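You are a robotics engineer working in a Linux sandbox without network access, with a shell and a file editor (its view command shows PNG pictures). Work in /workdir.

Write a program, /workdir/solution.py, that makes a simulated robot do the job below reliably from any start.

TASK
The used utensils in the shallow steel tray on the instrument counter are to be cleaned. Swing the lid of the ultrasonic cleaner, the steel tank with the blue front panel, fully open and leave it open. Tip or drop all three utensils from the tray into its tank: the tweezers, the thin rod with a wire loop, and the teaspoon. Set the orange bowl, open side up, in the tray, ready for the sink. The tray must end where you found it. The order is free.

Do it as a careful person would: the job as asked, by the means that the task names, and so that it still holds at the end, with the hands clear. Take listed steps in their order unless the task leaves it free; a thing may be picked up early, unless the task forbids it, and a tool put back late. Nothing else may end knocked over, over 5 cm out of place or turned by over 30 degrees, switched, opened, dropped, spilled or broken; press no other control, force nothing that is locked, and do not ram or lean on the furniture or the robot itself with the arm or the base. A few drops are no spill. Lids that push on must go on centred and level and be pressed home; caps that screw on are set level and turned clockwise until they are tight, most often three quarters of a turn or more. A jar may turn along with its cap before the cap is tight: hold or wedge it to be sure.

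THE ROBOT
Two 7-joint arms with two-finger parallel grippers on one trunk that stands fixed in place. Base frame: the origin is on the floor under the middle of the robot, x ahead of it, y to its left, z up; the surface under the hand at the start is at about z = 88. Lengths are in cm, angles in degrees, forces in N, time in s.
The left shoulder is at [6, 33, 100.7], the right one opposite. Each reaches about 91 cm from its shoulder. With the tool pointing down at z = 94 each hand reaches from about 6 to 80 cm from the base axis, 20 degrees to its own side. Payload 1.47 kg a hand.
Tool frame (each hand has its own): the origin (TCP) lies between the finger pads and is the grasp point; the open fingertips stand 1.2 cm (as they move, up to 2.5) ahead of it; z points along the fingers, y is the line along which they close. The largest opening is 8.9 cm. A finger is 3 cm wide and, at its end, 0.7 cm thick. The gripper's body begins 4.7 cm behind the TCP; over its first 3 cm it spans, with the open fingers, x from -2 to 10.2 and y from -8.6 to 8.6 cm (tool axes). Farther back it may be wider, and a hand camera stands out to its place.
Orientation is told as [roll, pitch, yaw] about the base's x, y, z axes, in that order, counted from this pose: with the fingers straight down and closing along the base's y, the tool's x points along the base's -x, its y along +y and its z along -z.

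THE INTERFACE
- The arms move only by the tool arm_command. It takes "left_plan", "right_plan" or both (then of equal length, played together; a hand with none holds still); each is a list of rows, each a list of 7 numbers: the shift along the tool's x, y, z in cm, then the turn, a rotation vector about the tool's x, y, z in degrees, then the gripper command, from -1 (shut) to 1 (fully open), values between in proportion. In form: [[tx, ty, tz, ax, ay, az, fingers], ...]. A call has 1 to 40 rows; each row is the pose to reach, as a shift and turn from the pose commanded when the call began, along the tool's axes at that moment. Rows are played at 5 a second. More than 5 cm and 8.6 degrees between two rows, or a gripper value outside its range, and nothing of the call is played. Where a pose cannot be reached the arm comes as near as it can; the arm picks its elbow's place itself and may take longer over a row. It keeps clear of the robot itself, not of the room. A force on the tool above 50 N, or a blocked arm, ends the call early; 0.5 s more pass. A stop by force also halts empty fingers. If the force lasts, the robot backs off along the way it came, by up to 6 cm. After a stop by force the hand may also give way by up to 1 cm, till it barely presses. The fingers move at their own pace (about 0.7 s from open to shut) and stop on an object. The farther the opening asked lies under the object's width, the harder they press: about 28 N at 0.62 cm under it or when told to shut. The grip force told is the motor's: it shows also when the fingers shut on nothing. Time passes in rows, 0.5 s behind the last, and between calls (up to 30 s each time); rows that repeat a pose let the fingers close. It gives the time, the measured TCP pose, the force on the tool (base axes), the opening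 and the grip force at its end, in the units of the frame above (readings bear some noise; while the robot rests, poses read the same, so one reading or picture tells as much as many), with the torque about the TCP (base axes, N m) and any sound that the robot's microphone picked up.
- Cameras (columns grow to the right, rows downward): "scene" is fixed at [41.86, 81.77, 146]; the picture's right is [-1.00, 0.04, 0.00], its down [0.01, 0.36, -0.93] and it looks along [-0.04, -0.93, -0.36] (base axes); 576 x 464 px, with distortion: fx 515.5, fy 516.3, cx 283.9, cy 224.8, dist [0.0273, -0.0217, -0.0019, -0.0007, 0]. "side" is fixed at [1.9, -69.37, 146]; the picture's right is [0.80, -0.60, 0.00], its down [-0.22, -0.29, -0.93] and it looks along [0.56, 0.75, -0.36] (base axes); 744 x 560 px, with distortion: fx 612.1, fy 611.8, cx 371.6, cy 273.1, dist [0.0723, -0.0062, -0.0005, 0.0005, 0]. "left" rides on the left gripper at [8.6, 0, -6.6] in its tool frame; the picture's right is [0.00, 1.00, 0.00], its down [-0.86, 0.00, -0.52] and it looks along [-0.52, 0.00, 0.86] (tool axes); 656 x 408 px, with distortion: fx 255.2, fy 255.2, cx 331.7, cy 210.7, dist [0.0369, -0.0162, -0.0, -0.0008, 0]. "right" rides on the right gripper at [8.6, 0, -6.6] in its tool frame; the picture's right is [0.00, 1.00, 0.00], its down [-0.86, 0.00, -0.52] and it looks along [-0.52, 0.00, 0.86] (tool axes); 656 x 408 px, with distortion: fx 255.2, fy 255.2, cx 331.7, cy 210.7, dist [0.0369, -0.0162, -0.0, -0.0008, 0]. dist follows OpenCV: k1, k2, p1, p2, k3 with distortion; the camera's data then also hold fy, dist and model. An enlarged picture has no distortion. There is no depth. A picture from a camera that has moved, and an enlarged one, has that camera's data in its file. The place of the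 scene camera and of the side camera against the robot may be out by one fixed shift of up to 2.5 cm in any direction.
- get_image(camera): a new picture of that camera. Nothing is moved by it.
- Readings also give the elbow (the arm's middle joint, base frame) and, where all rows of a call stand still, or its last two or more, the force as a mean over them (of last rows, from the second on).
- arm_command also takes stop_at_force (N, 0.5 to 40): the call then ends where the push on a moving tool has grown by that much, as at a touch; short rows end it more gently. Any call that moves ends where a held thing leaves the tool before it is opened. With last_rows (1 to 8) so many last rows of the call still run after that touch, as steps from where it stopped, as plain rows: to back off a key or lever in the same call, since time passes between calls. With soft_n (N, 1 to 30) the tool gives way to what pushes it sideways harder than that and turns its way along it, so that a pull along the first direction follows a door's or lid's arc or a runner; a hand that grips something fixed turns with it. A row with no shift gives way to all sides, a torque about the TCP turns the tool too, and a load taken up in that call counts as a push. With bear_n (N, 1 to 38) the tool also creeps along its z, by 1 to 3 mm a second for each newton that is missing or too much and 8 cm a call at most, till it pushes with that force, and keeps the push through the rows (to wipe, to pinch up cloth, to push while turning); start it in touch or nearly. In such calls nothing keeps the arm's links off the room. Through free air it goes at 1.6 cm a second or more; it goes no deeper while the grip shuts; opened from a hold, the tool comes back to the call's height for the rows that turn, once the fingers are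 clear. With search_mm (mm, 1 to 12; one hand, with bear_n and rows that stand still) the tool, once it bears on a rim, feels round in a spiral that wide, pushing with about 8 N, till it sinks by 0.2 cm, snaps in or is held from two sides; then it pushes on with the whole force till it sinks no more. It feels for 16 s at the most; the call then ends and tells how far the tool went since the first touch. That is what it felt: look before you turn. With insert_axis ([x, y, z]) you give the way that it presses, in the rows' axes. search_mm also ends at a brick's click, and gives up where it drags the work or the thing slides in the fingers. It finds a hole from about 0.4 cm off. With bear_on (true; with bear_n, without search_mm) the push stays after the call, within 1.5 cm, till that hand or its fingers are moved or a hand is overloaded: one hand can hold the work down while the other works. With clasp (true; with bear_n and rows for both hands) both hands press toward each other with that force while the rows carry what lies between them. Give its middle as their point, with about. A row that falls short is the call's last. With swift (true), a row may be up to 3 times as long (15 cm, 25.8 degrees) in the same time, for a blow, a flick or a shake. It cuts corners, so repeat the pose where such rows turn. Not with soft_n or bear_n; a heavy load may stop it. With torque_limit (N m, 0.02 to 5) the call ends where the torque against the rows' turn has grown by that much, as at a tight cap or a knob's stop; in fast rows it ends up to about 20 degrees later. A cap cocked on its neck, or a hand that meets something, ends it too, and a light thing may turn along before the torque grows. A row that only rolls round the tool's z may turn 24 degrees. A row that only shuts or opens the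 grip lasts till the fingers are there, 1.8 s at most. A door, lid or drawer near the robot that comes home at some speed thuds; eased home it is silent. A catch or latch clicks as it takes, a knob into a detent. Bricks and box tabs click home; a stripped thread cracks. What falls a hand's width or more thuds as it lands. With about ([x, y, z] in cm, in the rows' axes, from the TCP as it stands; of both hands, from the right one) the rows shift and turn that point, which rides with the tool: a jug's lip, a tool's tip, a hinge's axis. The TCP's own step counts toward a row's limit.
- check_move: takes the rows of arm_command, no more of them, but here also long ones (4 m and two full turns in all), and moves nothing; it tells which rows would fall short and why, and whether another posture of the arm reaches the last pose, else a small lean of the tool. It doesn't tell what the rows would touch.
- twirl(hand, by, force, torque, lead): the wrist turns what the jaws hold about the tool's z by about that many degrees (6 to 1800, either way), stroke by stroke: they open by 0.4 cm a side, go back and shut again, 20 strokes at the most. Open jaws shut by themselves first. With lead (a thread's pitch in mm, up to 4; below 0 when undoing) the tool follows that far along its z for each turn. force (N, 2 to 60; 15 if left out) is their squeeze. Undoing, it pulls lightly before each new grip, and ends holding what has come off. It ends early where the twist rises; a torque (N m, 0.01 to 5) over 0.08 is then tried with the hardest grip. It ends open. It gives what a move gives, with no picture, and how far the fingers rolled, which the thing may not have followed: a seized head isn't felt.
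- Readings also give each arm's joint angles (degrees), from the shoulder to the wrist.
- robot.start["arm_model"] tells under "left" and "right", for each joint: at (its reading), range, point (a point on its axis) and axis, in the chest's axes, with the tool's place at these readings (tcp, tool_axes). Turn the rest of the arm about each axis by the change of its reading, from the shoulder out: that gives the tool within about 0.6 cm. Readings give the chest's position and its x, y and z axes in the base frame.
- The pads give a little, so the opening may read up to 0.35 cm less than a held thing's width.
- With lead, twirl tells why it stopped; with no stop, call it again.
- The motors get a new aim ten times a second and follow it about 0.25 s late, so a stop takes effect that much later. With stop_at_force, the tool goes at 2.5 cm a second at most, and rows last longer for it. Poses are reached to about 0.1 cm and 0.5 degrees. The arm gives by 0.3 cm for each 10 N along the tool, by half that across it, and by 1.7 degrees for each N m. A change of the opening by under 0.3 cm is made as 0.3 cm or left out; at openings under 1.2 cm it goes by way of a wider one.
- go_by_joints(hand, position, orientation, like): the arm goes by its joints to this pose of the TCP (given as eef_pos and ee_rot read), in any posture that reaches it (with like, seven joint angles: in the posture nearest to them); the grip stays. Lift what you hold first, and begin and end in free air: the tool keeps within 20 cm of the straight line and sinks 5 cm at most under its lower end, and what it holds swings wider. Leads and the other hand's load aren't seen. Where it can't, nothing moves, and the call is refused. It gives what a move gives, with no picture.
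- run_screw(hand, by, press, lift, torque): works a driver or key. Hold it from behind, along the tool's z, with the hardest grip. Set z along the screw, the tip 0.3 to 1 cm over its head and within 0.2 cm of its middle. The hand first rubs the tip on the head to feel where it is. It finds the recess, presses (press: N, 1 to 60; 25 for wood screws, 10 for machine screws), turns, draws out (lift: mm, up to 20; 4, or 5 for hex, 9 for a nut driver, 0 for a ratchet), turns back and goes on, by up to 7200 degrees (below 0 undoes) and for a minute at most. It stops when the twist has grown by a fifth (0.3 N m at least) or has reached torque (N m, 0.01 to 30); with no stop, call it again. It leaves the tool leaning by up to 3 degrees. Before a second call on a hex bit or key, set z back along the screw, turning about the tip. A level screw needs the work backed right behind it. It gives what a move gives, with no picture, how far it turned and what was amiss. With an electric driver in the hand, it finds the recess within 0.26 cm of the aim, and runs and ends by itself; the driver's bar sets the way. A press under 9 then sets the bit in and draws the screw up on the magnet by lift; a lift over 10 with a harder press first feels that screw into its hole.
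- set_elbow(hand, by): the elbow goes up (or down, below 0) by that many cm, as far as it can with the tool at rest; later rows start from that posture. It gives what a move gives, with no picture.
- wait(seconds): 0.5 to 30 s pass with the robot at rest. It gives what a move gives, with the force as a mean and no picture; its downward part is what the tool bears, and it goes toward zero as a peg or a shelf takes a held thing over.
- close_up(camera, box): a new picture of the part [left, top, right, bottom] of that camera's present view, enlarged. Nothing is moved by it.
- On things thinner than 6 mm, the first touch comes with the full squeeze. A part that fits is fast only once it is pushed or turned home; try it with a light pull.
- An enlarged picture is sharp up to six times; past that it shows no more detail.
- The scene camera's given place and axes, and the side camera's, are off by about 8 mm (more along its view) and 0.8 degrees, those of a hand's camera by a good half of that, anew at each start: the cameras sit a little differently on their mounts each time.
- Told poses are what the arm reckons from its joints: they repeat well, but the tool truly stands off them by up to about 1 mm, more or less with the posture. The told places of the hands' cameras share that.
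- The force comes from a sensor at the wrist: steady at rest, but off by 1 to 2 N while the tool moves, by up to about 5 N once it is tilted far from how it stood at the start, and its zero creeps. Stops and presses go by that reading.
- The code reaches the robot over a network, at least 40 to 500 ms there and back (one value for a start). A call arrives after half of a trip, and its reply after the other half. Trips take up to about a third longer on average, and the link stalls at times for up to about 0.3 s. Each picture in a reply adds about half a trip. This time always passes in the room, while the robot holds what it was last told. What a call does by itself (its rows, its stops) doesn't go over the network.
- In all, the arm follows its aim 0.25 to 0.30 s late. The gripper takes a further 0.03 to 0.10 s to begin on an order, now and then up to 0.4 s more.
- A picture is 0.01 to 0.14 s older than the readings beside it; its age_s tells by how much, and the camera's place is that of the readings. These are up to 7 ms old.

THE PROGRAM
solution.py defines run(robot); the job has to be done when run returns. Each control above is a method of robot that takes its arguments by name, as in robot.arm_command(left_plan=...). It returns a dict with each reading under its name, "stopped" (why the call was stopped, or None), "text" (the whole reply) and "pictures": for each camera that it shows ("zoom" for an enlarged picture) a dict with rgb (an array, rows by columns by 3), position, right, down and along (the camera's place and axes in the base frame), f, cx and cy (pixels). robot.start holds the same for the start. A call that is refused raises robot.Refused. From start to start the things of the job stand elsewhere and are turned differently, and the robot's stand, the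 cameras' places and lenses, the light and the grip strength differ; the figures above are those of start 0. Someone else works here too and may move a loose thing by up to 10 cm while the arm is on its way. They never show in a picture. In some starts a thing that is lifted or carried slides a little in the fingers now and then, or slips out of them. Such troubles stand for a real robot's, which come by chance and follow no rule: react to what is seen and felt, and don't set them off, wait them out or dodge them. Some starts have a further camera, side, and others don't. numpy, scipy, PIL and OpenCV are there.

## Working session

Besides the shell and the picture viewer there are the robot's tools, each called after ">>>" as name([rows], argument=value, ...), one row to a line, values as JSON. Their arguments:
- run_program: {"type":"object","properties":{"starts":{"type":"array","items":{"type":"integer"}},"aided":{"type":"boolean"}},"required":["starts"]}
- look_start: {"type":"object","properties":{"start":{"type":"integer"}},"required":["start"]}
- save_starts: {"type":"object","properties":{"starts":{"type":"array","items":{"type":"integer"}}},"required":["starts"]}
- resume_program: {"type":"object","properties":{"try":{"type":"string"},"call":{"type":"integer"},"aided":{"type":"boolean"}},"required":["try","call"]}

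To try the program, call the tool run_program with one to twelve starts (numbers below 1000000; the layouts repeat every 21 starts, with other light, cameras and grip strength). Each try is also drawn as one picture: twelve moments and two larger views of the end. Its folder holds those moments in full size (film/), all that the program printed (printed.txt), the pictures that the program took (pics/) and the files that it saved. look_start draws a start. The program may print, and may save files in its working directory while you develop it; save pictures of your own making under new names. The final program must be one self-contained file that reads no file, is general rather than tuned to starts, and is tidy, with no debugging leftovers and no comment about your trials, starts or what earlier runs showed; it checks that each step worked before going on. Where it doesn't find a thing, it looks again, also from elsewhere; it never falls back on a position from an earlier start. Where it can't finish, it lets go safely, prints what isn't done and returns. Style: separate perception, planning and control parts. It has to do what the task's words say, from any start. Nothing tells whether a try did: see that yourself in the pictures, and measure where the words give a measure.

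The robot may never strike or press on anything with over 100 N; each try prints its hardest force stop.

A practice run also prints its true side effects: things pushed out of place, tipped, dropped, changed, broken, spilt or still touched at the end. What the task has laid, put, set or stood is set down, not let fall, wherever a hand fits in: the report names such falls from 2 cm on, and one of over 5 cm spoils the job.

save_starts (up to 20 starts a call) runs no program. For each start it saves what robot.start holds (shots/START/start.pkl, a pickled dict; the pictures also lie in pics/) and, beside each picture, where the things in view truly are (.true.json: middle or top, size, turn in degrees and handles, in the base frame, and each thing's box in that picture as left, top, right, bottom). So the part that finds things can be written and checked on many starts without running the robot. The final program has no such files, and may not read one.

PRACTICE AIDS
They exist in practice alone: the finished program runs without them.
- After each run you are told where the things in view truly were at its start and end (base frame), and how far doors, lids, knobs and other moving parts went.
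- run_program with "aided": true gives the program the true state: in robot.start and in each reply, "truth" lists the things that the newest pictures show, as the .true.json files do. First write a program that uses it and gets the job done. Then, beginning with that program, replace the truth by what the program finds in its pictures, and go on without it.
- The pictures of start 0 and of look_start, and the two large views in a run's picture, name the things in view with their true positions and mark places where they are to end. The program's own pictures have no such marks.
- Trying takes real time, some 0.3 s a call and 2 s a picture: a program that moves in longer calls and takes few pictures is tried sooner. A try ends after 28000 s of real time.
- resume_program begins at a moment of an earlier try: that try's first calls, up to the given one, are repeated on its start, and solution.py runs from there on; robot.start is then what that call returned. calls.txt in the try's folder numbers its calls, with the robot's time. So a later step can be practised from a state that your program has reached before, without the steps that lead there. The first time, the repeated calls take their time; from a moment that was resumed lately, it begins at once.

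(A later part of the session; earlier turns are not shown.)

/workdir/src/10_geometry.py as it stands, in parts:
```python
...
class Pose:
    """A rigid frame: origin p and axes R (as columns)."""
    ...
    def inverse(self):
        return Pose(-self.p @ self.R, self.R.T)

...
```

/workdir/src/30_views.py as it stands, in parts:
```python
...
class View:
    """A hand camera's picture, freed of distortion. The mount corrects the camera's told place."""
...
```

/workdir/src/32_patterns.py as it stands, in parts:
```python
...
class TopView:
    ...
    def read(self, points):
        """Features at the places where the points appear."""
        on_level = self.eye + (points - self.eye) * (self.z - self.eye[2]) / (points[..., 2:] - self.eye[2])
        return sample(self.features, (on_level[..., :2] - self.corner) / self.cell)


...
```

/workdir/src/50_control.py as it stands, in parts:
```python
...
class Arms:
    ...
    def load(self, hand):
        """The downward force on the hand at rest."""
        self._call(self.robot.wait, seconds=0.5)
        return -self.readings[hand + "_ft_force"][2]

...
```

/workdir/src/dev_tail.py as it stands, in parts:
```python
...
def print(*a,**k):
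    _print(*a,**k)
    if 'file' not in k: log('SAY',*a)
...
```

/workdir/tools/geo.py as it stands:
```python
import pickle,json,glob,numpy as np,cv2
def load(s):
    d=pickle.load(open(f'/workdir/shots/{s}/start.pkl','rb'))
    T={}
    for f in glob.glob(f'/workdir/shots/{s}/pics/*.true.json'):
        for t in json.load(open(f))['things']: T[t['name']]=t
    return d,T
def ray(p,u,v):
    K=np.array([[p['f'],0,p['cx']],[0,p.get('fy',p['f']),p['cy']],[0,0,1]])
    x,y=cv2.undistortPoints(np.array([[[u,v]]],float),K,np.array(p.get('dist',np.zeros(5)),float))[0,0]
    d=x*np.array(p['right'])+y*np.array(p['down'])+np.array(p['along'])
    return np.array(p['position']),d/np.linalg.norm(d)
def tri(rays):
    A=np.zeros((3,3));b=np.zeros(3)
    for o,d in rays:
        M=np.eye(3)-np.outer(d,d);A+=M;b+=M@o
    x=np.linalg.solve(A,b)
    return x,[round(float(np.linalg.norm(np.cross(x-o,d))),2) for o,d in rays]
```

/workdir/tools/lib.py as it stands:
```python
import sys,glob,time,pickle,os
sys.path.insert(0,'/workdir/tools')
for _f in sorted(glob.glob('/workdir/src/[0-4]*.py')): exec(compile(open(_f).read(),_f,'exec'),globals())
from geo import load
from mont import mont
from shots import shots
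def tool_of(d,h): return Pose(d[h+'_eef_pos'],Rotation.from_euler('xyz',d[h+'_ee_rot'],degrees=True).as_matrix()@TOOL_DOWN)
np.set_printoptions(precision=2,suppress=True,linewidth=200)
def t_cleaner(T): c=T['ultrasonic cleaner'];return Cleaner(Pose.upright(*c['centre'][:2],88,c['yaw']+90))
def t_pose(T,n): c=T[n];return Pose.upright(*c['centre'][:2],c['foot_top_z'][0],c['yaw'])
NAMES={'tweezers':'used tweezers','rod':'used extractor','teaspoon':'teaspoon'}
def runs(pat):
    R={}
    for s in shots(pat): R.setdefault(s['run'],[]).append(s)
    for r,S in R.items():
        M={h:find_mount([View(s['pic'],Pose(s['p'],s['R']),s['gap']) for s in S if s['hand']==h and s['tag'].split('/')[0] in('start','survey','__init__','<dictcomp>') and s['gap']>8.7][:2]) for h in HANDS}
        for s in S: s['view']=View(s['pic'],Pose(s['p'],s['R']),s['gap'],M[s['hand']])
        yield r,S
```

```bash
cd /workdir && cat src/60_job.py
```

```text
# ======================================================================================
# The job
# ======================================================================================

UTENSIL_WEIGHT = 1.2         # N; more than this in the fingers is not a utensil alone


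class Job:
    """What is known of the things so far, and the steps of the work."""

    def __init__(self, robot):
        self.arms = Arms(robot)
        self.eyes = Eyes(robot, self.arms)
        self.first_views = {hand: self.eyes.view(hand, robot.start["pictures"][hand]) for hand in HANDS}
        self.cleaner = self.tray = self.tray_home = self.bowl = None
        self.in_tank = []                      # kinds of the utensils that are in the tank
        self.failed_pinches = []               # poses at which the fingers caught no utensil
        self.slipped_at = None                 # where a utensil last left the fingers on its way
        self.searches = 0                      # for a missing utensil, in vain
        self.lid_open = self.tray_empty = self.bowl_set = False
        self.failures = Counter()

    # ---- Getting about ---------------------------------------------------------------

    def tall(self):
        return [CABINET] + ([self.cleaner.body(), self.cleaner.lid()] if self.cleaner else [])

    def low(self):
        return ([self.tray.walls()] if self.tray else []) + ([self.bowl.solid()] if self.bowl else [])

    def travel(self, hand, goal, gap=None, held=np.zeros((0, 3)), step=3.5):
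        """Takes the hand, and the points that it holds, round all that is known to be in the way."""
        arms = self.arms
        if gap is not None and gap < arms.asked_gap[hand] - 0.05:
            arms.grip(hand, gap)
        solids = self.tall() + self.low() + [COUNTER, hand_solid(arms.pose(other(hand)), arms.gap(other(hand)))]
        points = np.vstack([hand_points(round(arms.gap(hand), 1)), held])
        route = plan_route(hand, arms.pose(hand), goal, points, solids)
        if route is None:
            raise Trouble(f"there is no free way for the {hand} hand")
        arms.move(hand, route, step)
        if gap is not None and gap > arms.asked_gap[hand] + 0.05:
            arms.grip(hand, gap)

    def park(self, hand):
        pose, rest = self.arms.pose(hand), rest_pose(hand)
        if norm(pose.p - rest.p) > 1.0 or pose.angle_to(rest) > 4.0:
            self.travel(hand, rest)

    def make_way_for(self, hand):
        """Parks the other hand, and unwinds this hand's wrist if it needs that."""
        self.park(other(hand))
        if self.arms.wrist_is_wound_up(hand):
            with suppress(Trouble):
                self.park(hand)
            self.arms.swing(hand, survey_pose(hand), SURVEY_JOINTS)

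    def let_go(self, hand, gap):
        """Opens the fingers that far and draws them back."""
        self.arms.grip(hand, gap)
        self.arms.move(hand, [self.arms.pose(hand).backed(6)], 1.2)

    def views_of(self, hand, target, height, base_yaw, points=None):
        """Pictures of a place from one side after another; enlarged to the points, if given."""
        self.make_way_for(hand)
        for pose in plan_views(hand, target, height, easy_yaws(hand, target, base_yaw), self.tall()):
            self.travel(hand, pose, MAX_GAP)
            yield self.eyes.look(hand) if points is None else self.eyes.look_closely(hand, points)

    # ---- Finding the things ----------------------------------------------------------

    def overview(self, *place):
        """A picture of the whole counter by each hand."""
        views = []
        for hand in HANDS:
            self.make_way_for(hand)
            self.travel(hand, survey_pose(hand, *place), MAX_GAP)
            views.append(self.eyes.look(hand))
        return views

    def survey(self):
        """Looks over the counter with both hands, from further places while anything is missing."""
        views = []
        for hand in HANDS:
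            try:
                self.arms.swing(hand, survey_pose(hand), SURVEY_JOINTS)
            except Trouble:
                self.travel(hand, survey_pose(hand))
            self.arms.grip(hand, MAX_GAP)
            pair = [self.eyes.look(hand)] + [view for view in [self.first_views[hand]] if view.gap > MAX_GAP - 0.1]
            self.eyes.calibrate(hand, pair)
            views += pair
        for aside, z in ((26, 124), (12, 130), (None, None)):
            self.cleaner = self.cleaner or find_cleaner(views) or find_cleaner(views[-2:])
            self.tray = self.tray_home = self.tray or find_tray(views)
            self.bowl = self.bowl or (self.tray and find_bowl(views, self.tray))
            if (self.cleaner and self.tray and self.bowl) or aside is None:
                break
            views += self.overview(aside, z)
        if not (self.cleaner and self.tray):
            raise Trouble("the cleaner or the tray wasn't found")

    # ---- The lid ---------------------------------------------------------------------

    def open_lid(self):
        if self.cleaner.lid_angle > 0 and self.check_lid():
            return
        plans = plan_lid(self.cleaner)
        if not plans:
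            raise Trouble("the lid is out of reach")
        hold, push = plans[min(self.failures[self.open_lid] // 2 * 3, len(plans) - 1)]
        self.make_way_for(push.hand)
        self.make_way_for(hold.hand)
        try:
            self.take_knob(hold)
            self.hand_over(hold.on(self.cleaner), push.on(self.cleaner))
            self.push_open(push.on(self.cleaner))
        except Trouble:
            self.leave_lid(hold.on(self.cleaner), push.on(self.cleaner))
            if not self.check_lid():
                raise
        else:
            if not self.check_lid():
                raise Trouble("the lid fell shut")

    def take_knob(self, hold):
        hand = hold.hand
        for _ in range(3):
            self.travel(hand, hold.on(self.cleaner).pose(0).backed(7), KNOB_GAP)
            seen = find_knob(self.eyes.look(hand), self.cleaner)
            if seen is None:
                raise Trouble("the knob isn't where it was")
            shift, self.cleaner = norm(seen.pose.p - self.cleaner.pose.p), seen
            if shift < 1.0:
                break
        hold = hold.on(self.cleaner)
        self.arms.move(hand, [hold.pose(0).backed(6.5)])
        if self.arms.feel(hand, [hold.pose(0)], 6):
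            raise Trouble("the hand met something on its way to the knob")
        if abs(self.arms.grip(hand, 0) - 2 * Cleaner.KNOB_RADIUS) > 0.6:
            raise Trouble("the fingers missed the knob")

    def hand_over(self, hold, push):
        """Lifts the lid by its knob, then lets it rest on the other hand's fingers."""
        arms = self.arms
        self.cleaner.lid_angle = HANDOVER_ANGLE
        arms.move(hold.hand, [hold.pose(angle) for angle in np.arange(4, HANDOVER_ANGLE + 1, 4)])
        entry = push.entry()
        self.travel(push.hand, entry[0], 0)
        if not arms.holding(hold.hand):
            raise Dropped("the knob slipped out of the fingers")
        arms.feel(push.hand, entry[1:] + [push.pose(HANDOVER_ANGLE, 0.2)], 4)
        if norm(arms.pose(push.hand).p - push.pose(HANDOVER_ANGLE, 0.2).p) > 2.0:
            raise Trouble("the fingers didn't get under the lid")
        arms.grip(hold.hand, KNOB_GAP)
        arms.move(hold.hand, [arms.pose(hold.hand).backed(5)])
        self.park(hold.hand)

    def push_open(self, push):
        """Pushes the lid on till it is felt to stand at its stop."""
        arms, hand = self.arms, push.hand
        arms.feel(hand, [push.pose(angle) for angle in np.arange(HANDOVER_ANGLE + 5, 96, 5)], 12)
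        for force in (2.5, 5.0):
            if angle_reached(push, arms.pose(hand)) < 90:
                break
            if not arms.feel(hand, [push.pose(Cleaner.OPEN_ANGLE + 6)], force, 0.1):
                break
            if angle_reached(push, arms.pose(hand)) > Cleaner.OPEN_ANGLE - 2.5:
                self.cleaner.lid_angle = Cleaner.OPEN_ANGLE
                arms.move(hand, push.exit(arms.pose(hand)))
                return
        raise Trouble("the lid wasn't felt at its stop")

    def leave_lid(self, hold, push):
        """Takes both hands off the lid, letting it down as far as they can."""
        arms = self.arms
        pusher, angle = arms.pose(push.hand), angle_reached(push, arms.pose(push.hand))
        if norm(push.pose(angle).p - pusher.p) < 12 and pusher.angle_to(push.pose(angle)) < 5:
            arms.feel(push.hand, [push.pose(a) for a in np.arange(angle, HANDOVER_ANGLE, -5)] + push.entry()[:1], 8)
        if arms.holding(hold.hand):
            angles = np.append(np.arange(angle_reached(hold, arms.pose(hold.hand)), 0, -4), 0)
            arms.feel(hold.hand, [hold.pose(a) for a in angles], 10)
        if arms.asked_gap[hold.hand] == 0 or norm(arms.pose(hold.hand).p - hold.pose(0).p) < 6:
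            self.let_go(hold.hand, KNOB_GAP)

    def check_lid(self):
        """Looks with both hands off the lid, which then either lies shut or leans on its stop."""
        views = self.overview()
        self.cleaner = find_cleaner(views) or find_tank(views, self.cleaner)
        self.lid_open = self.cleaner.lid_angle > 0
        return self.lid_open

    # ---- The utensils ----------------------------------------------------------------

    def missing(self):
        return [kind for kind in Utensil.PARTS if kind not in self.in_tank]

    def clear_utensil(self):
        hand = utensil_hand(self.cleaner)
        found = self.look_in_tray(hand) or self.search_counter(hand)
        if found:
            self.move_utensil(hand, found)
        elif not self.search_tank(hand):
            self.searches += 1
            raise Trouble("a utensil is nowhere to be seen")

    def check_tray(self):
        hand = utensil_hand(self.cleaner)
        found = self.look_in_tray(hand)
        self.tray_empty = not found
        if found:
            self.move_utensil(hand, found)

    def look_in_tray(self, hand):
        """The utensils that lie in the tray; looks from further sides if it sees none that is missing."""
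        found, views = [], []
        for view in islice(self.views_of(hand, self.tray.pose.p, 18, self.tray.pose.yaw, self.tray.walls().edge_points(5)), 3):
            views.append(view)
            tray = find_tray(views, self.tray) or find_tray([self.eyes.look(hand)])
            if tray and not tray.is_near(self.tray):
                self.tray = tray
                raise Trouble("the tray isn't where it was")
            self.tray = tray or self.tray
            found = find_utensils(Utensil.PARTS, views, self.tray.pose.p, 12, self.tray.level, self.tray.holds)
            if len(self.in_tank) >= len(Utensil.PARTS) or any(utensil.kind in self.missing() for utensil in found):
                break
        return found

    def search_counter(self, hand):
        """Looks for the missing utensils round the place of the last slip, and round the tray."""
        places = [self.slipped_at, self.tray.pose.p, (self.tray.pose.p + self.cleaner.pose.p) / 2]
        place = Pose([p for p in places if p is not None][min(self.searches, 1 + (self.slipped_at is not None))]).at_height(COUNTER_Z).p
        body, views = self.cleaner.body(), []
        while body.distance([place + UP]) < 5 and norm(self.tray.pose.p - place) > 1:
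            place += direction(bearing(self.tray.pose.p - place))
        for view in islice(self.views_of(hand, place, 22, 90 + 45 * self.searches), 4):
            views.append(view)
            if len(views) > 1:
                found = find_utensils(self.missing(), views, place, 20, self.tray.level, lambda p: body.distance([p + UP]) > 0)
                if found:
                    return found
        return []

    def search_tank(self, hand):
        """Tells whether a missing utensil has fallen into the tank by itself."""
        floor = self.cleaner.pose.p + Cleaner.TANK_FLOOR * UP
        views = list(islice(self.views_of(hand, floor, 16, self.cleaner.pose.yaw + 90), 2))
        found = views and find_utensils(Utensil.PARTS, views, floor, 14, lambda point: floor[2], self.cleaner.holds)
        fallen = [utensil.kind for utensil in found if utensil.kind in self.missing()]
        self.in_tank += fallen
        return bool(fallen)

    def move_utensil(self, hand, found):
        """Takes the one that is easiest to get at into the tank."""
        wanted = [utensil for utensil in found if utensil.kind in self.missing()] or found
        pinches = [plan_pinch(hand, utensil, [u for u in found if u is not utensil], self.low(), self.tall(), self.failed_pinches)
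                   for utensil in wanted]
        if not any(pinches):
            raise Trouble("no utensil can be reached")
        pinch = self.aim_pinch(hand, max(filter(None, pinches), key=lambda pinch: pinch.score))
        try:
            self.take_utensil(hand, pinch)
            self.drop_utensil(hand, pinch)
        except Trouble:
            self.give_up_pinch(hand, pinch)
            raise

    def aim_pinch(self, hand, pinch):
        self.travel(hand, pinch.lookout(), pinch.gap)
        seen = follow_utensil(self.eyes.look_closely(hand, pinch.utensil.solid().edge_points(5)), pinch.utensil)
        if seen is None:
            self.failed_pinches.append(pinch.pose)
            raise Trouble(f"the {pinch.utensil.kind} isn't where it was")
        return pinch.on(seen)

    def take_utensil(self, hand, pinch):
        """Feels for the floor, shuts the fingers and weighs what they have caught."""
        arms, kind = self.arms, pinch.utensil.kind
        arms.move(hand, [pinch.pose.backed(4.5)], 1.5)
        unloaded = arms.load(hand)
        self.failed_pinches.append(pinch.pose)
        if not arms.feel(hand, [pinch.pose.backed(0.4)], 4):
            arms.feel(hand, [pinch.pose.raised(-0.5)], 3, 0.1)
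        if arms.pose(hand).p[2] > pinch.pose.p[2] + max(pinch.bite, 0.3):
            raise Trouble(f"a finger came down on something beside the {kind}")
        arms.move(hand, [arms.pose(hand).raised(0.07)])
        arms.grip(hand, 0)
        pinch.pose = arms.pose(hand)
        if not arms.holding(hand):
            raise Trouble(f"the fingers missed the {kind}")
        arms.move(hand, [pinch.pose.backed(1.5)], 0.5)
        if arms.load(hand) - unloaded > UTENSIL_WEIGHT:
            raise Trouble(f"the fingers caught something heavier than the {kind}")
        self.failed_pinches.pop()

    def drop_utensil(self, hand, pinch):
        """Carries it over the tank and lets it go below the rim."""
        arms, kind = self.arms, pinch.utensil.kind
        held = pinch.pose.into(pinch.utensil.solid().edge_points(2))
        arms.move(hand, [pinch.pose.backed(4.5)], 1.0)
        for _ in range(2):
            planned_for, drop = self.cleaner, plan_drop(hand, self.cleaner, held)
            if drop is None:
                raise Trouble("the tank is out of reach")
            self.travel(hand, drop.raised(8), held=held, step=2.5)
            self.cleaner = find_tank([self.eyes.look(hand)], self.cleaner)
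            if self.cleaner.pose is planned_for.pose:
                break
        if arms.holding(hand) and arms.feel(hand, [drop], 4) and arms.pose(hand).p[2] > drop.p[2] + 2.0:
            self.lid_open = False
            raise Trouble(f"the {kind} met something over the tank")
        if not arms.holding(hand):
            raise Dropped(f"the {kind} slipped out of the fingers")
        arms.grip(hand, 3.0)
        self.in_tank.append(kind)
        arms.move(hand, [drop.raised(8)])

    def give_up_pinch(self, hand, pinch):
        """Lays back what the fingers still hold, and frees them."""
        arms = self.arms
        if norm(arms.pose(hand).p - pinch.pose.p) > 6:
            arms.move(hand, [arms.pose(hand).raised(4 * (arms.pose(hand).p[2] < 112))])
            if not arms.holding(hand):
                self.slipped_at = arms.pose(hand).p
                return
            self.travel(hand, pinch.pose.backed(4.5), held=pinch.pose.into(pinch.utensil.solid().edge_points(2)), step=2.5)
        if arms.holding(hand):
            with suppress(Dropped):
                arms.feel(hand, [pinch.pose], 4)
        self.let_go(hand, pinch.gap)

    # ---- The tray --------------------------------------------------------------------

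    def look_for_tray(self, hand):
        views = list(islice(self.views_of(hand, self.tray.pose.p, 24, self.tray.pose.yaw), 2))
        self.tray = (views and find_tray(views, self.tray)) or self.tray

    def slide_tray_home(self):
        self.look_for_tray(utensil_hand(self.cleaner))
        if self.tray.is_near(self.tray_home):
            return
        plan = plan_slide(self.tray, self.tray_home, [self.bowl.solid() if self.bowl else CABINET], self.tall())
        if plan is None:
            raise Trouble("the tray is out of reach")
        arms, (hand, start, goal) = self.arms, plan
        self.make_way_for(hand)
        self.travel(hand, start.backed(7), RIM_GAP)
        try:
            if not arms.feel(hand, [start], 3) and 0.15 < arms.grip(hand, 0) < 1.0:
                arms.feel(hand, [goal], 8)
        finally:
            self.let_go(hand, RIM_GAP)
        self.look_for_tray(hand)
        self.bowl_set = False
        if not self.tray.is_near(self.tray_home):
            raise Trouble("the tray isn't back in its place")

    # ---- The bowl --------------------------------------------------------------------

    def look_for_bowl(self):
        """Finds the bowl, and the tray with it, first where the bowl was and then round about."""
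        for place in ([self.bowl.pose.p] if self.bowl else []) + [self.tray.pose.p + [0, y, 0] for y in (20, 0, -20)]:
            hand = min(HANDS, key=lambda hand: norm(place - SHOULDER[hand]) - 10 * (hand == "left"))
            views = []
            for view in islice(self.views_of(hand, place, 22, 90), 3):
                views.append(view)
                bowl = find_bowl(views, self.tray) if len(views) > 1 else None
                if bowl:
                    self.bowl = bowl
                    if self.tray.holds(bowl.pose.p):
                        self.tray = find_tray(views, self.tray) or self.tray
                    return
        raise Trouble("the bowl wasn't found")

    def bowl_stands_in_tray(self):
        return self.bowl.tilt < 8 and self.tray.holds(self.bowl.pose.p, 4.6)

    def set_bowl(self):
        self.look_for_bowl()
        if not self.bowl_stands_in_tray():
            self.carry_bowl(self.take_bowl())
            self.look_for_bowl()
        self.bowl_set = self.bowl_stands_in_tray()
        if not self.bowl_set:
            raise Trouble("the bowl doesn't stand in the tray")

    def take_bowl(self):
        arms = self.arms
        for _ in range(5):
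            hold = plan_bowl(self.bowl, self.tray, self.tall())
            if hold is None:
                raise Trouble("the bowl is out of reach")
            self.make_way_for(hold.hand)
            if all(self.bowl_stays(hold, distance) for distance in (9.0, 3.5)):
                break
        else:
            raise Trouble("the bowl doesn't stay in one place")
        pose = hold.pose(self.bowl.pose)
        arms.feel(hold.hand, [pose.backed(3.3), pose], 3)
        if norm(arms.pose(hold.hand).p - pose.p) > 0.8 or not 0.2 < arms.grip(hold.hand, 0) < 1.5:
            self.let_go(hold.hand, RIM_GAP)
            raise Trouble("the fingers missed the bowl's rim")
        return hold

    def bowl_stays(self, hold, distance):
        """Comes that near to the hold and tells whether the bowl is still where it was."""
        pose = hold.pose(self.bowl.pose).backed(distance)
        if distance > 5:
            self.travel(hold.hand, pose, RIM_GAP)
        else:
            self.arms.move(hold.hand, [pose], 1.5)
        seen = follow_bowl(self.eyes.look(hold.hand), self.bowl)
        if seen and norm(seen.pose.p - self.bowl.pose.p) < 0.7:
            self.bowl = seen
            return True
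        self.bowl = seen or self.bowl
        self.arms.move(hold.hand, [pose.raised(6)])
        self.look_for_bowl()
        return False

    def carry_bowl(self, hold):
        """Carries it low, sets it down by feel and lets it go."""
        arms, hand = self.arms, hold.hand
        way = plan_carry(self.bowl, self.tray, self.tall())
        try:
            arms.move(hand, [hold.pose(way[0])], 0.7)
            arms.move(hand, [hold.pose(pose) for pose in way[1:]], 2.0)
            if not arms.holding(hand):
                raise Dropped("the bowl slipped out of the fingers")
        finally:
            if arms.holding(hand):
                floor = hold.pose(Pose([0, 0, COUNTER_Z])).p[2]
                with suppress(Dropped):
                    arms.feel(hand, [arms.pose(hand).at_height(floor - 0.5)], 2.5, 0.2)
            self.bowl = Bowl(Pose((arms.pose(hand) * hold.on_bowl.inverse()).p).at_height(COUNTER_Z))
            self.let_go(hand, RIM_GAP)

    # ---- The whole -------------------------------------------------------------------

    def agenda(self):
        """The steps in their order: each with whether it is due, and how often it may fail."""
        found = self.cleaner and self.tray
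        return [(self.survey, not found, 2),
                (self.open_lid, found and not self.lid_open, 6),
                (self.clear_utensil, self.lid_open and len(self.in_tank) < len(Utensil.PARTS) and self.searches < 3, 14),
                (self.check_tray, self.lid_open and not self.tray_empty, 2),
                (self.slide_tray_home, found and not self.tray.is_near(self.tray_home), 3),
                (self.set_bowl, self.lid_open and not self.bowl_set, 7)]

    def undone(self):
        return (["the lid isn't open"] * (not self.lid_open)
                + [f"the {kind} isn't known to be in the tank" for kind in self.missing()[:max(0, 3 - len(self.in_tank))]]
                + ["the tray isn't known to be empty"] * (not self.tray_empty)
                + ["the bowl isn't in the tray"] * (not self.bowl_set)
                + ["the tray isn't where it was found"] * bool(self.tray and not self.tray.is_near(self.tray_home)))

    def do(self):
        while steps := [step for step, due, limit in self.agenda() if due and self.failures[step] < limit]:
            try:
                steps[0]()
            except Trouble as trouble:
                self.failures[steps[0]] += 1
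                print(f"A step failed: {trouble}.")
        for hand in HANDS:
            with suppress(Trouble):
                self.park(hand)
        print("Not done: " + "; ".join(self.undone()) + "." if self.undone() else "Done.")


def run(robot):
    Job(robot).do()
```

```bash
cd /workdir && cat tools/shots.py tools/mont.py && ls runs | head -60 && cat > /tmp/t1.py <<'E'
exec(open('/workdir/tools/lib.py').read())
from collections import Counter
c=Counter()
for r,S in runs('runs/01[145]*'):
    for s in S: c[(r.split('/')[-1][:3],s['tag'])]+=1
for k,v in sorted(c.items()): print(k,v)
E
python3 /tmp/t1.py
```

```text
import pickle,glob,numpy as np,cv2,sys
sys.path.insert(0,'/workdir/tools')
from mont import mont
def shots(pat): 
    out=[]
    for f in sorted(glob.glob(f'/workdir/runs/{pat}/shots.pkl')):
        for s in pickle.load(open(f,'rb')): s['run']=f.split('/')[-2];out.append(s)
    return out
if __name__=='__main__':
    S=[s for s in shots(sys.argv[1]) if s['tag'] in sys.argv[2].split(',')]
    mont([np.ascontiguousarray(s['pic']['rgb'][:,:,::-1]) for s in S],'/workdir/v/a.png',int(sys.argv[3]),int(sys.argv[4]),[s['run'][4:]+' '+s['tag'] for s in S])
import sys,cv2,numpy as np
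def mont(files,out,cols=3,w=656,labels=None):
    ims=[]
    for i,f in enumerate(files):
        im=cv2.imread(f) if isinstance(f,str) else f
        h=int(im.shape[0]*w/im.shape[1]); im=cv2.resize(im,(w,h),interpolation=cv2.INTER_AREA if w<im.shape[1] else cv2.INTER_CUBIC)
        cv2.putText(im,labels[i] if labels else (f[-30:] if isinstance(f,str) else str(i)),(4,16),0,0.5,(0,255,255),1)
        ims.append(im)
    H=max(i.shape[0] for i in ims)
    ims=[np.pad(i,((0,H-i.shape[0]),(0,0),(0,0))) for i in ims]
    while len(ims)%cols: ims.append(np.zeros_like(ims[0]))
    cv2.imwrite(out,np.vstack([np.hstack(ims[i:i+cols]) for i in range(0,len(ims),cols)]))
if __name__=='__main__':
    mont(sys.argv[4:],sys.argv[1],int(sys.argv[2]),int(sys.argv[3]))
003_start0
004_start0
004_start1
004_start2
005_start0
006_start0
007_start0
008_start0
008_start18
008_start5
009_start12
010_start21
010_start24
010_start28
010_start39
011_start21
011_start28
012_start28
013_start28
014_start42
014_start43
014_start44
014_start45
014_start46
014_start47
014_start48
014_start49
015_start50
015_start51
015_start52
015_start53
015_start54
015_start55
015_start56
```

```bash
cd /workdir && sed -i "s#runs/01\[145\]\*#01[0-5]*#" /tmp/t1.py && time python3 /tmp/t1.py
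```

```text
('010', 'bowl') 2
('010', 'bowlgrip') 2
('010', 'bowlover') 2
('010', 'bowlup') 2
('010', 'end') 2
('010', 'entry') 4
('010', 'held') 6
('010', 'knob') 4
('010', 'lost') 7
('010', 'open') 4
('010', 'prepinch') 13
('010', 'pushed') 4
('010', 'start') 8
('010', 'survey') 8
('010', 'tank') 6
('010', 'tray') 17
('011', '__init__') 4
('011', 'bowl_stays/<genexpr>/take_bowl') 2
('011', 'lid_is_open/open_lid') 2
('011', 'look_for_bowl/set_bowl') 23
('011', 'look_in_tray/empty_tray') 10
('011', 'survey') 10
('011', 'take_knob/open_lid') 4
('011', 'take_utensil/empty_tray') 10
('014', '__init__') 16
('014', 'bowl_stays/<genexpr>/take_bowl') 20
('014', 'lid_is_open/open_lid') 8
('014', 'look_for_bowl/bowl_stays') 2
('014', 'look_for_bowl/set_bowl') 34
('014', 'look_in_tray/empty_tray') 28
('014', 'survey') 16
('014', 'take_knob/open_lid') 8
('014', 'take_utensil/empty_tray') 28
('015', '__init__') 14
('015', 'aim_pinch/move_utensil/clear_utensil') 23
('015', 'bowl_stays/<genexpr>/take_bowl') 14
('015', 'drop_utensil/move_utensil/clear_utensil') 21
('015', 'look_for_bowl/set_bowl') 28
('015', 'look_in_tray/check_tray') 7
('015', 'look_in_tray/clear_utensil') 23
('015', 'overview/check_lid/open_lid') 14
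('015', 'survey') 14
('015', 'take_knob/open_lid') 7
real	0m11.055s
user	0m10.665s
sys	0m3.635s
```

```bash
cd /workdir && python3 tools/shots.py '015_start5[0-3]' 'look_in_tray/clear_utensil,look_in_tray/check_tray' 4 480 && cp v/a.png v/b.png && python3 tools/shots.py '015_start5[0-6]' 'aim_pinch/move_utensil/clear_utensil' 5 390
```

```text
(no output)
```

View /workdir/v/b.png

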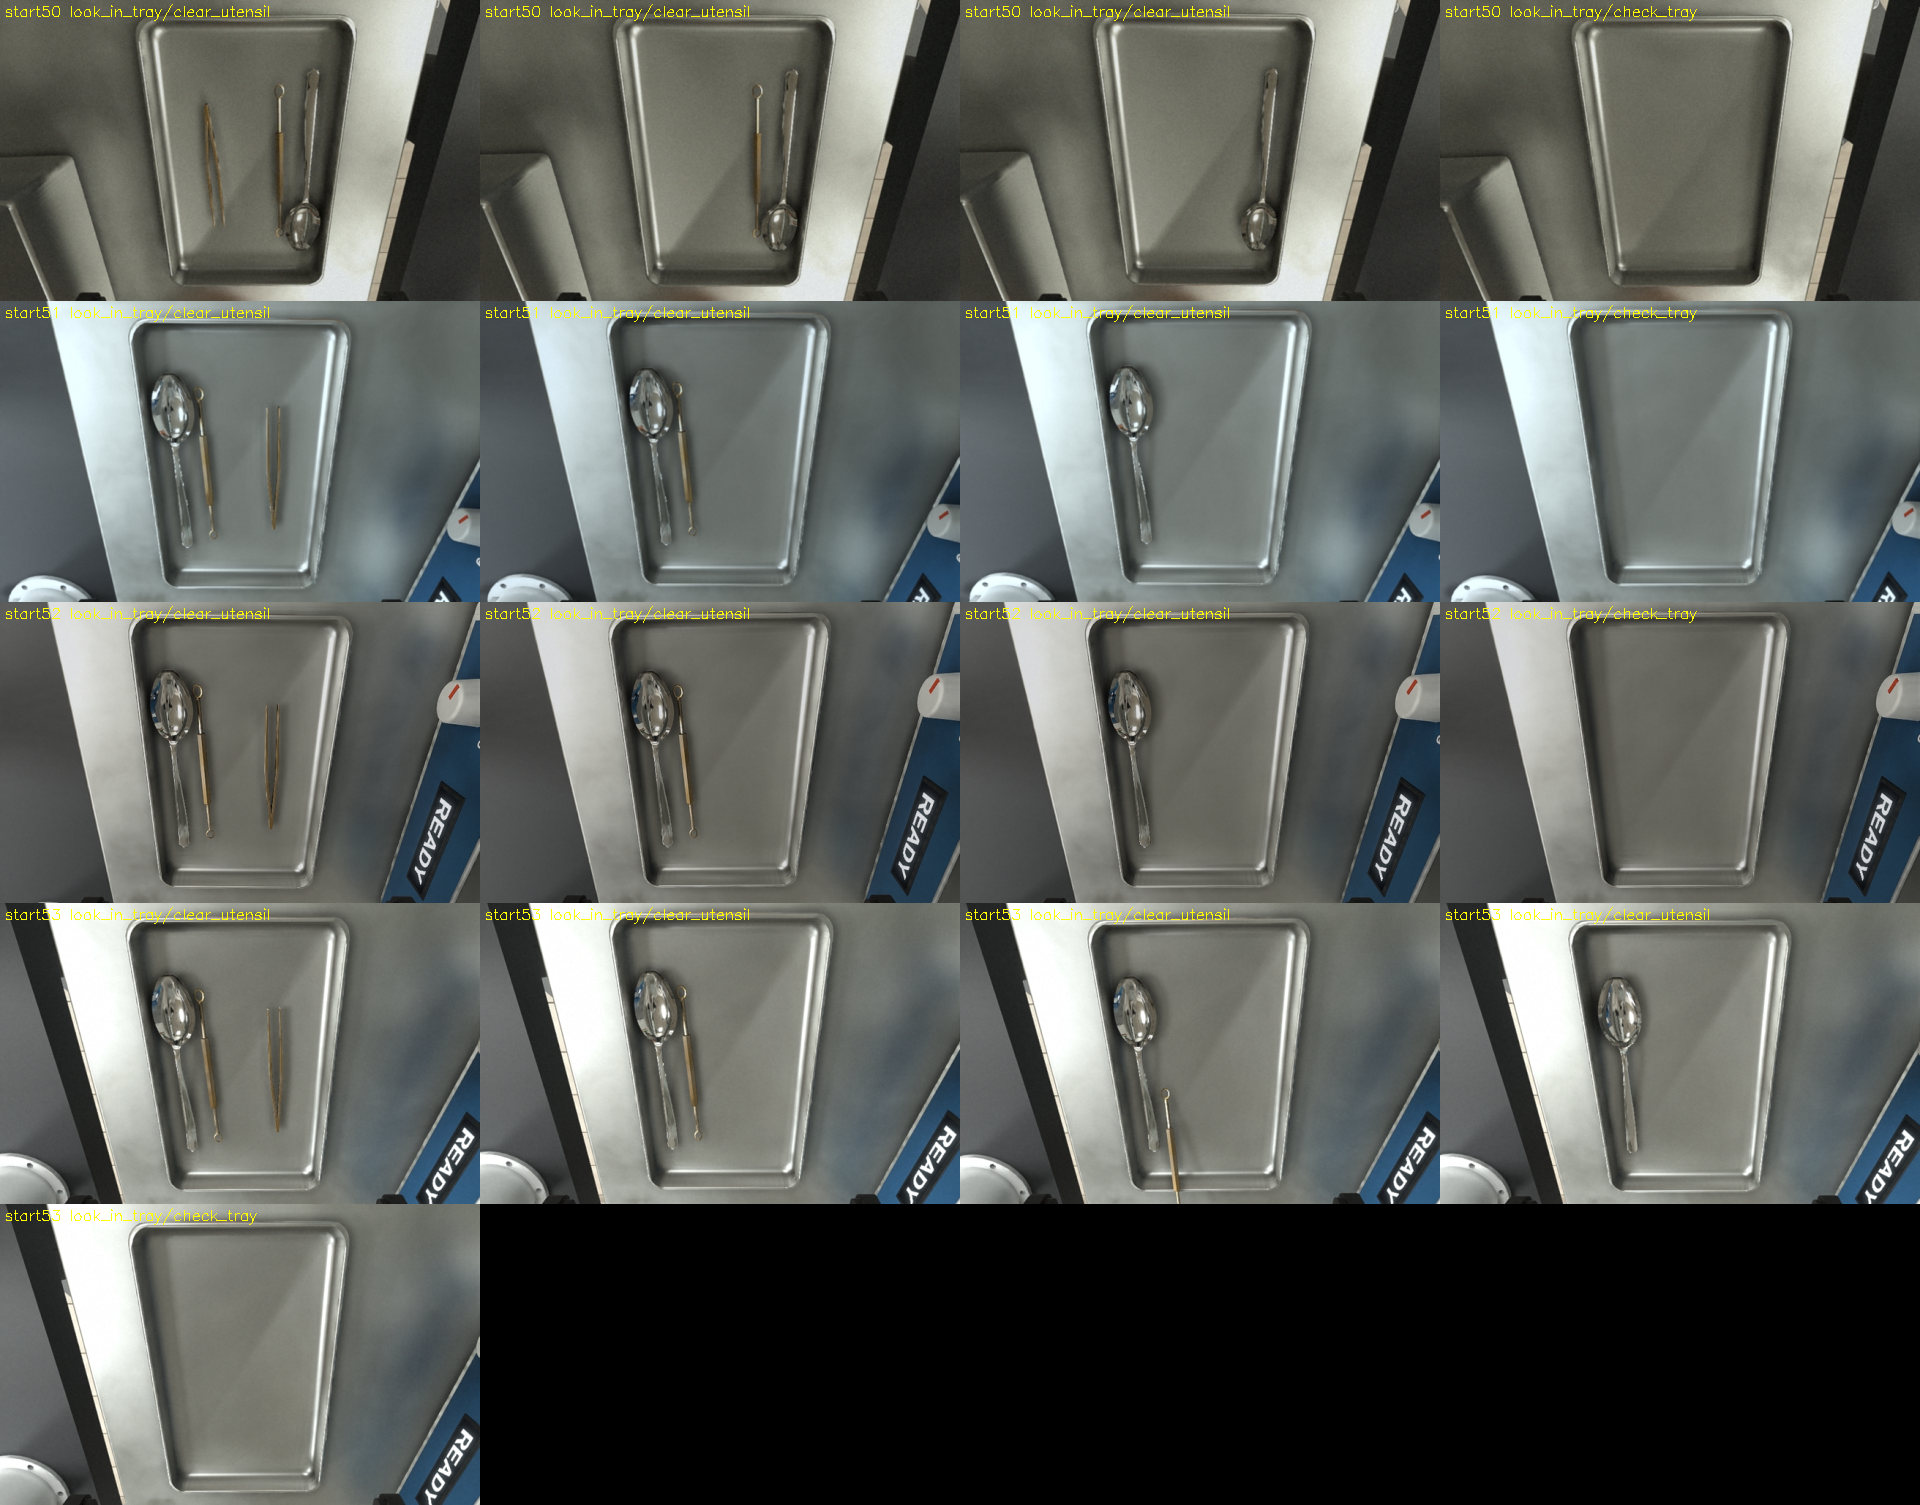

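View /workdir/v/a.png

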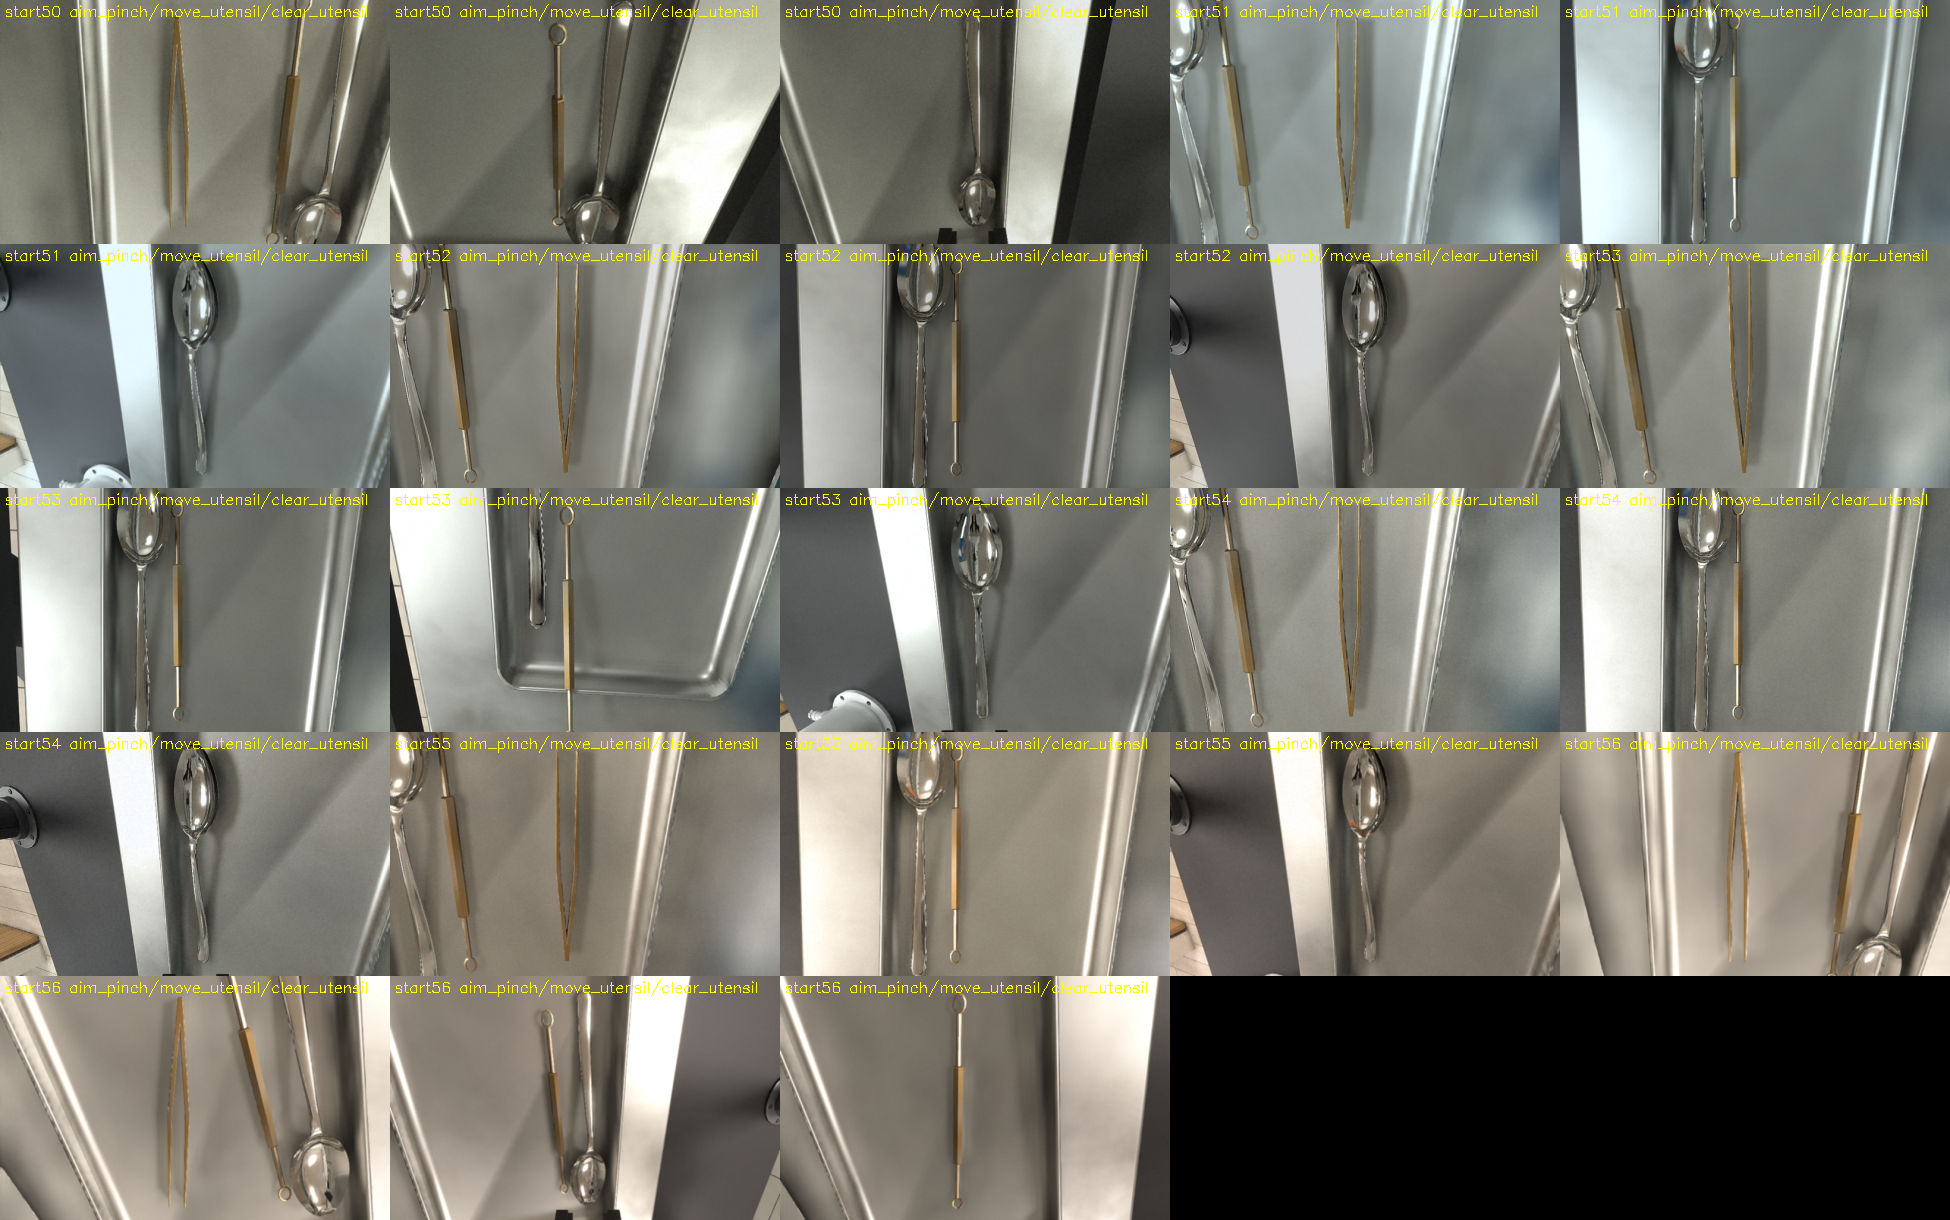

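```bash
cd /workdir && cat > tools/mkset.py <<'E'
exec(open('/workdir/tools/lib.py').read())
out=[]
for r,S in runs(sys.argv[1]):
    for s in S:
        t=s['tag'].split('/')[0]
        k={'look_in_tray':'tray','tray':'tray','lost':'tray','prepinch':'near','take_utensil':'near','aim_pinch':'near','tank':'tank','drop_utensil':'tank','search_counter':'counter','search_tank':'tanklook'}.get(t)
        if k:
            v=s['view']
            out.append(dict(run=r,k=k,n=s['n'],truth=s['truth'],pic=s['pic'],p=s['p'],R=s['R'],gap=s['gap'],mount=((v.told.inverse()*v.camera).p,(v.told.inverse()*v.camera).R)))
pickle.dump(out,open(sys.argv[2],'wb'));print(len(out))
E
python3 tools/mkset.py '01[0-5]*' /tmp/set1.pkl
cat >> tools/lib.py <<'E'

def loadset(f,k):
    S=[s for s in pickle.load(open(f,'rb')) if s['k'] in k.split(',')]
    for s in S: s['view']=View(s['pic'],Pose(s['p'],s['R']),s['gap'],Pose(*s['mount']))
    return S
E
cat > /tmp/t2.py <<'E'
exec(open('/workdir/tools/lib.py').read())
S=loadset('/tmp/set1.pkl','tray')
print(S[0]['truth'].keys())
print(S[0]['truth']['teaspoon'])
for i,s in enumerate(S):
    T=s['truth'];print(i,s['run'],s['n'],s['view'].size,round(s['view'].lens[0,0]),[(k,np.round(T[n]['centre'],1).tolist(),T[n].get('yaw'),T[n].get('tilt')) for k,n in NAMES.items() if T[n]['centre'][2]<93])
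E
python3 /tmp/t2.py
```

```text
Traceback (most recent call last):
  File "/workdir/tools/mkset.py", line 9, in <module>
    out.append(dict(run=r,k=k,n=s['n'],truth=s['truth'],pic=s['pic'],p=s['p'],R=s['R'],gap=s['gap'],mount=((v.told.inverse()*v.camera).p,(v.told.inverse()*v.camera).R)))
                                ~^^^^^
KeyError: 'n'
Traceback (most recent call last):
  File "/tmp/t2.py", line 2, in <module>
    S=loadset('/tmp/set1.pkl','tray')
  File "<string>", line 21, in loadset
FileNotFoundError: [Errno 2] No such file or directory: '/tmp/set1.pkl'
```

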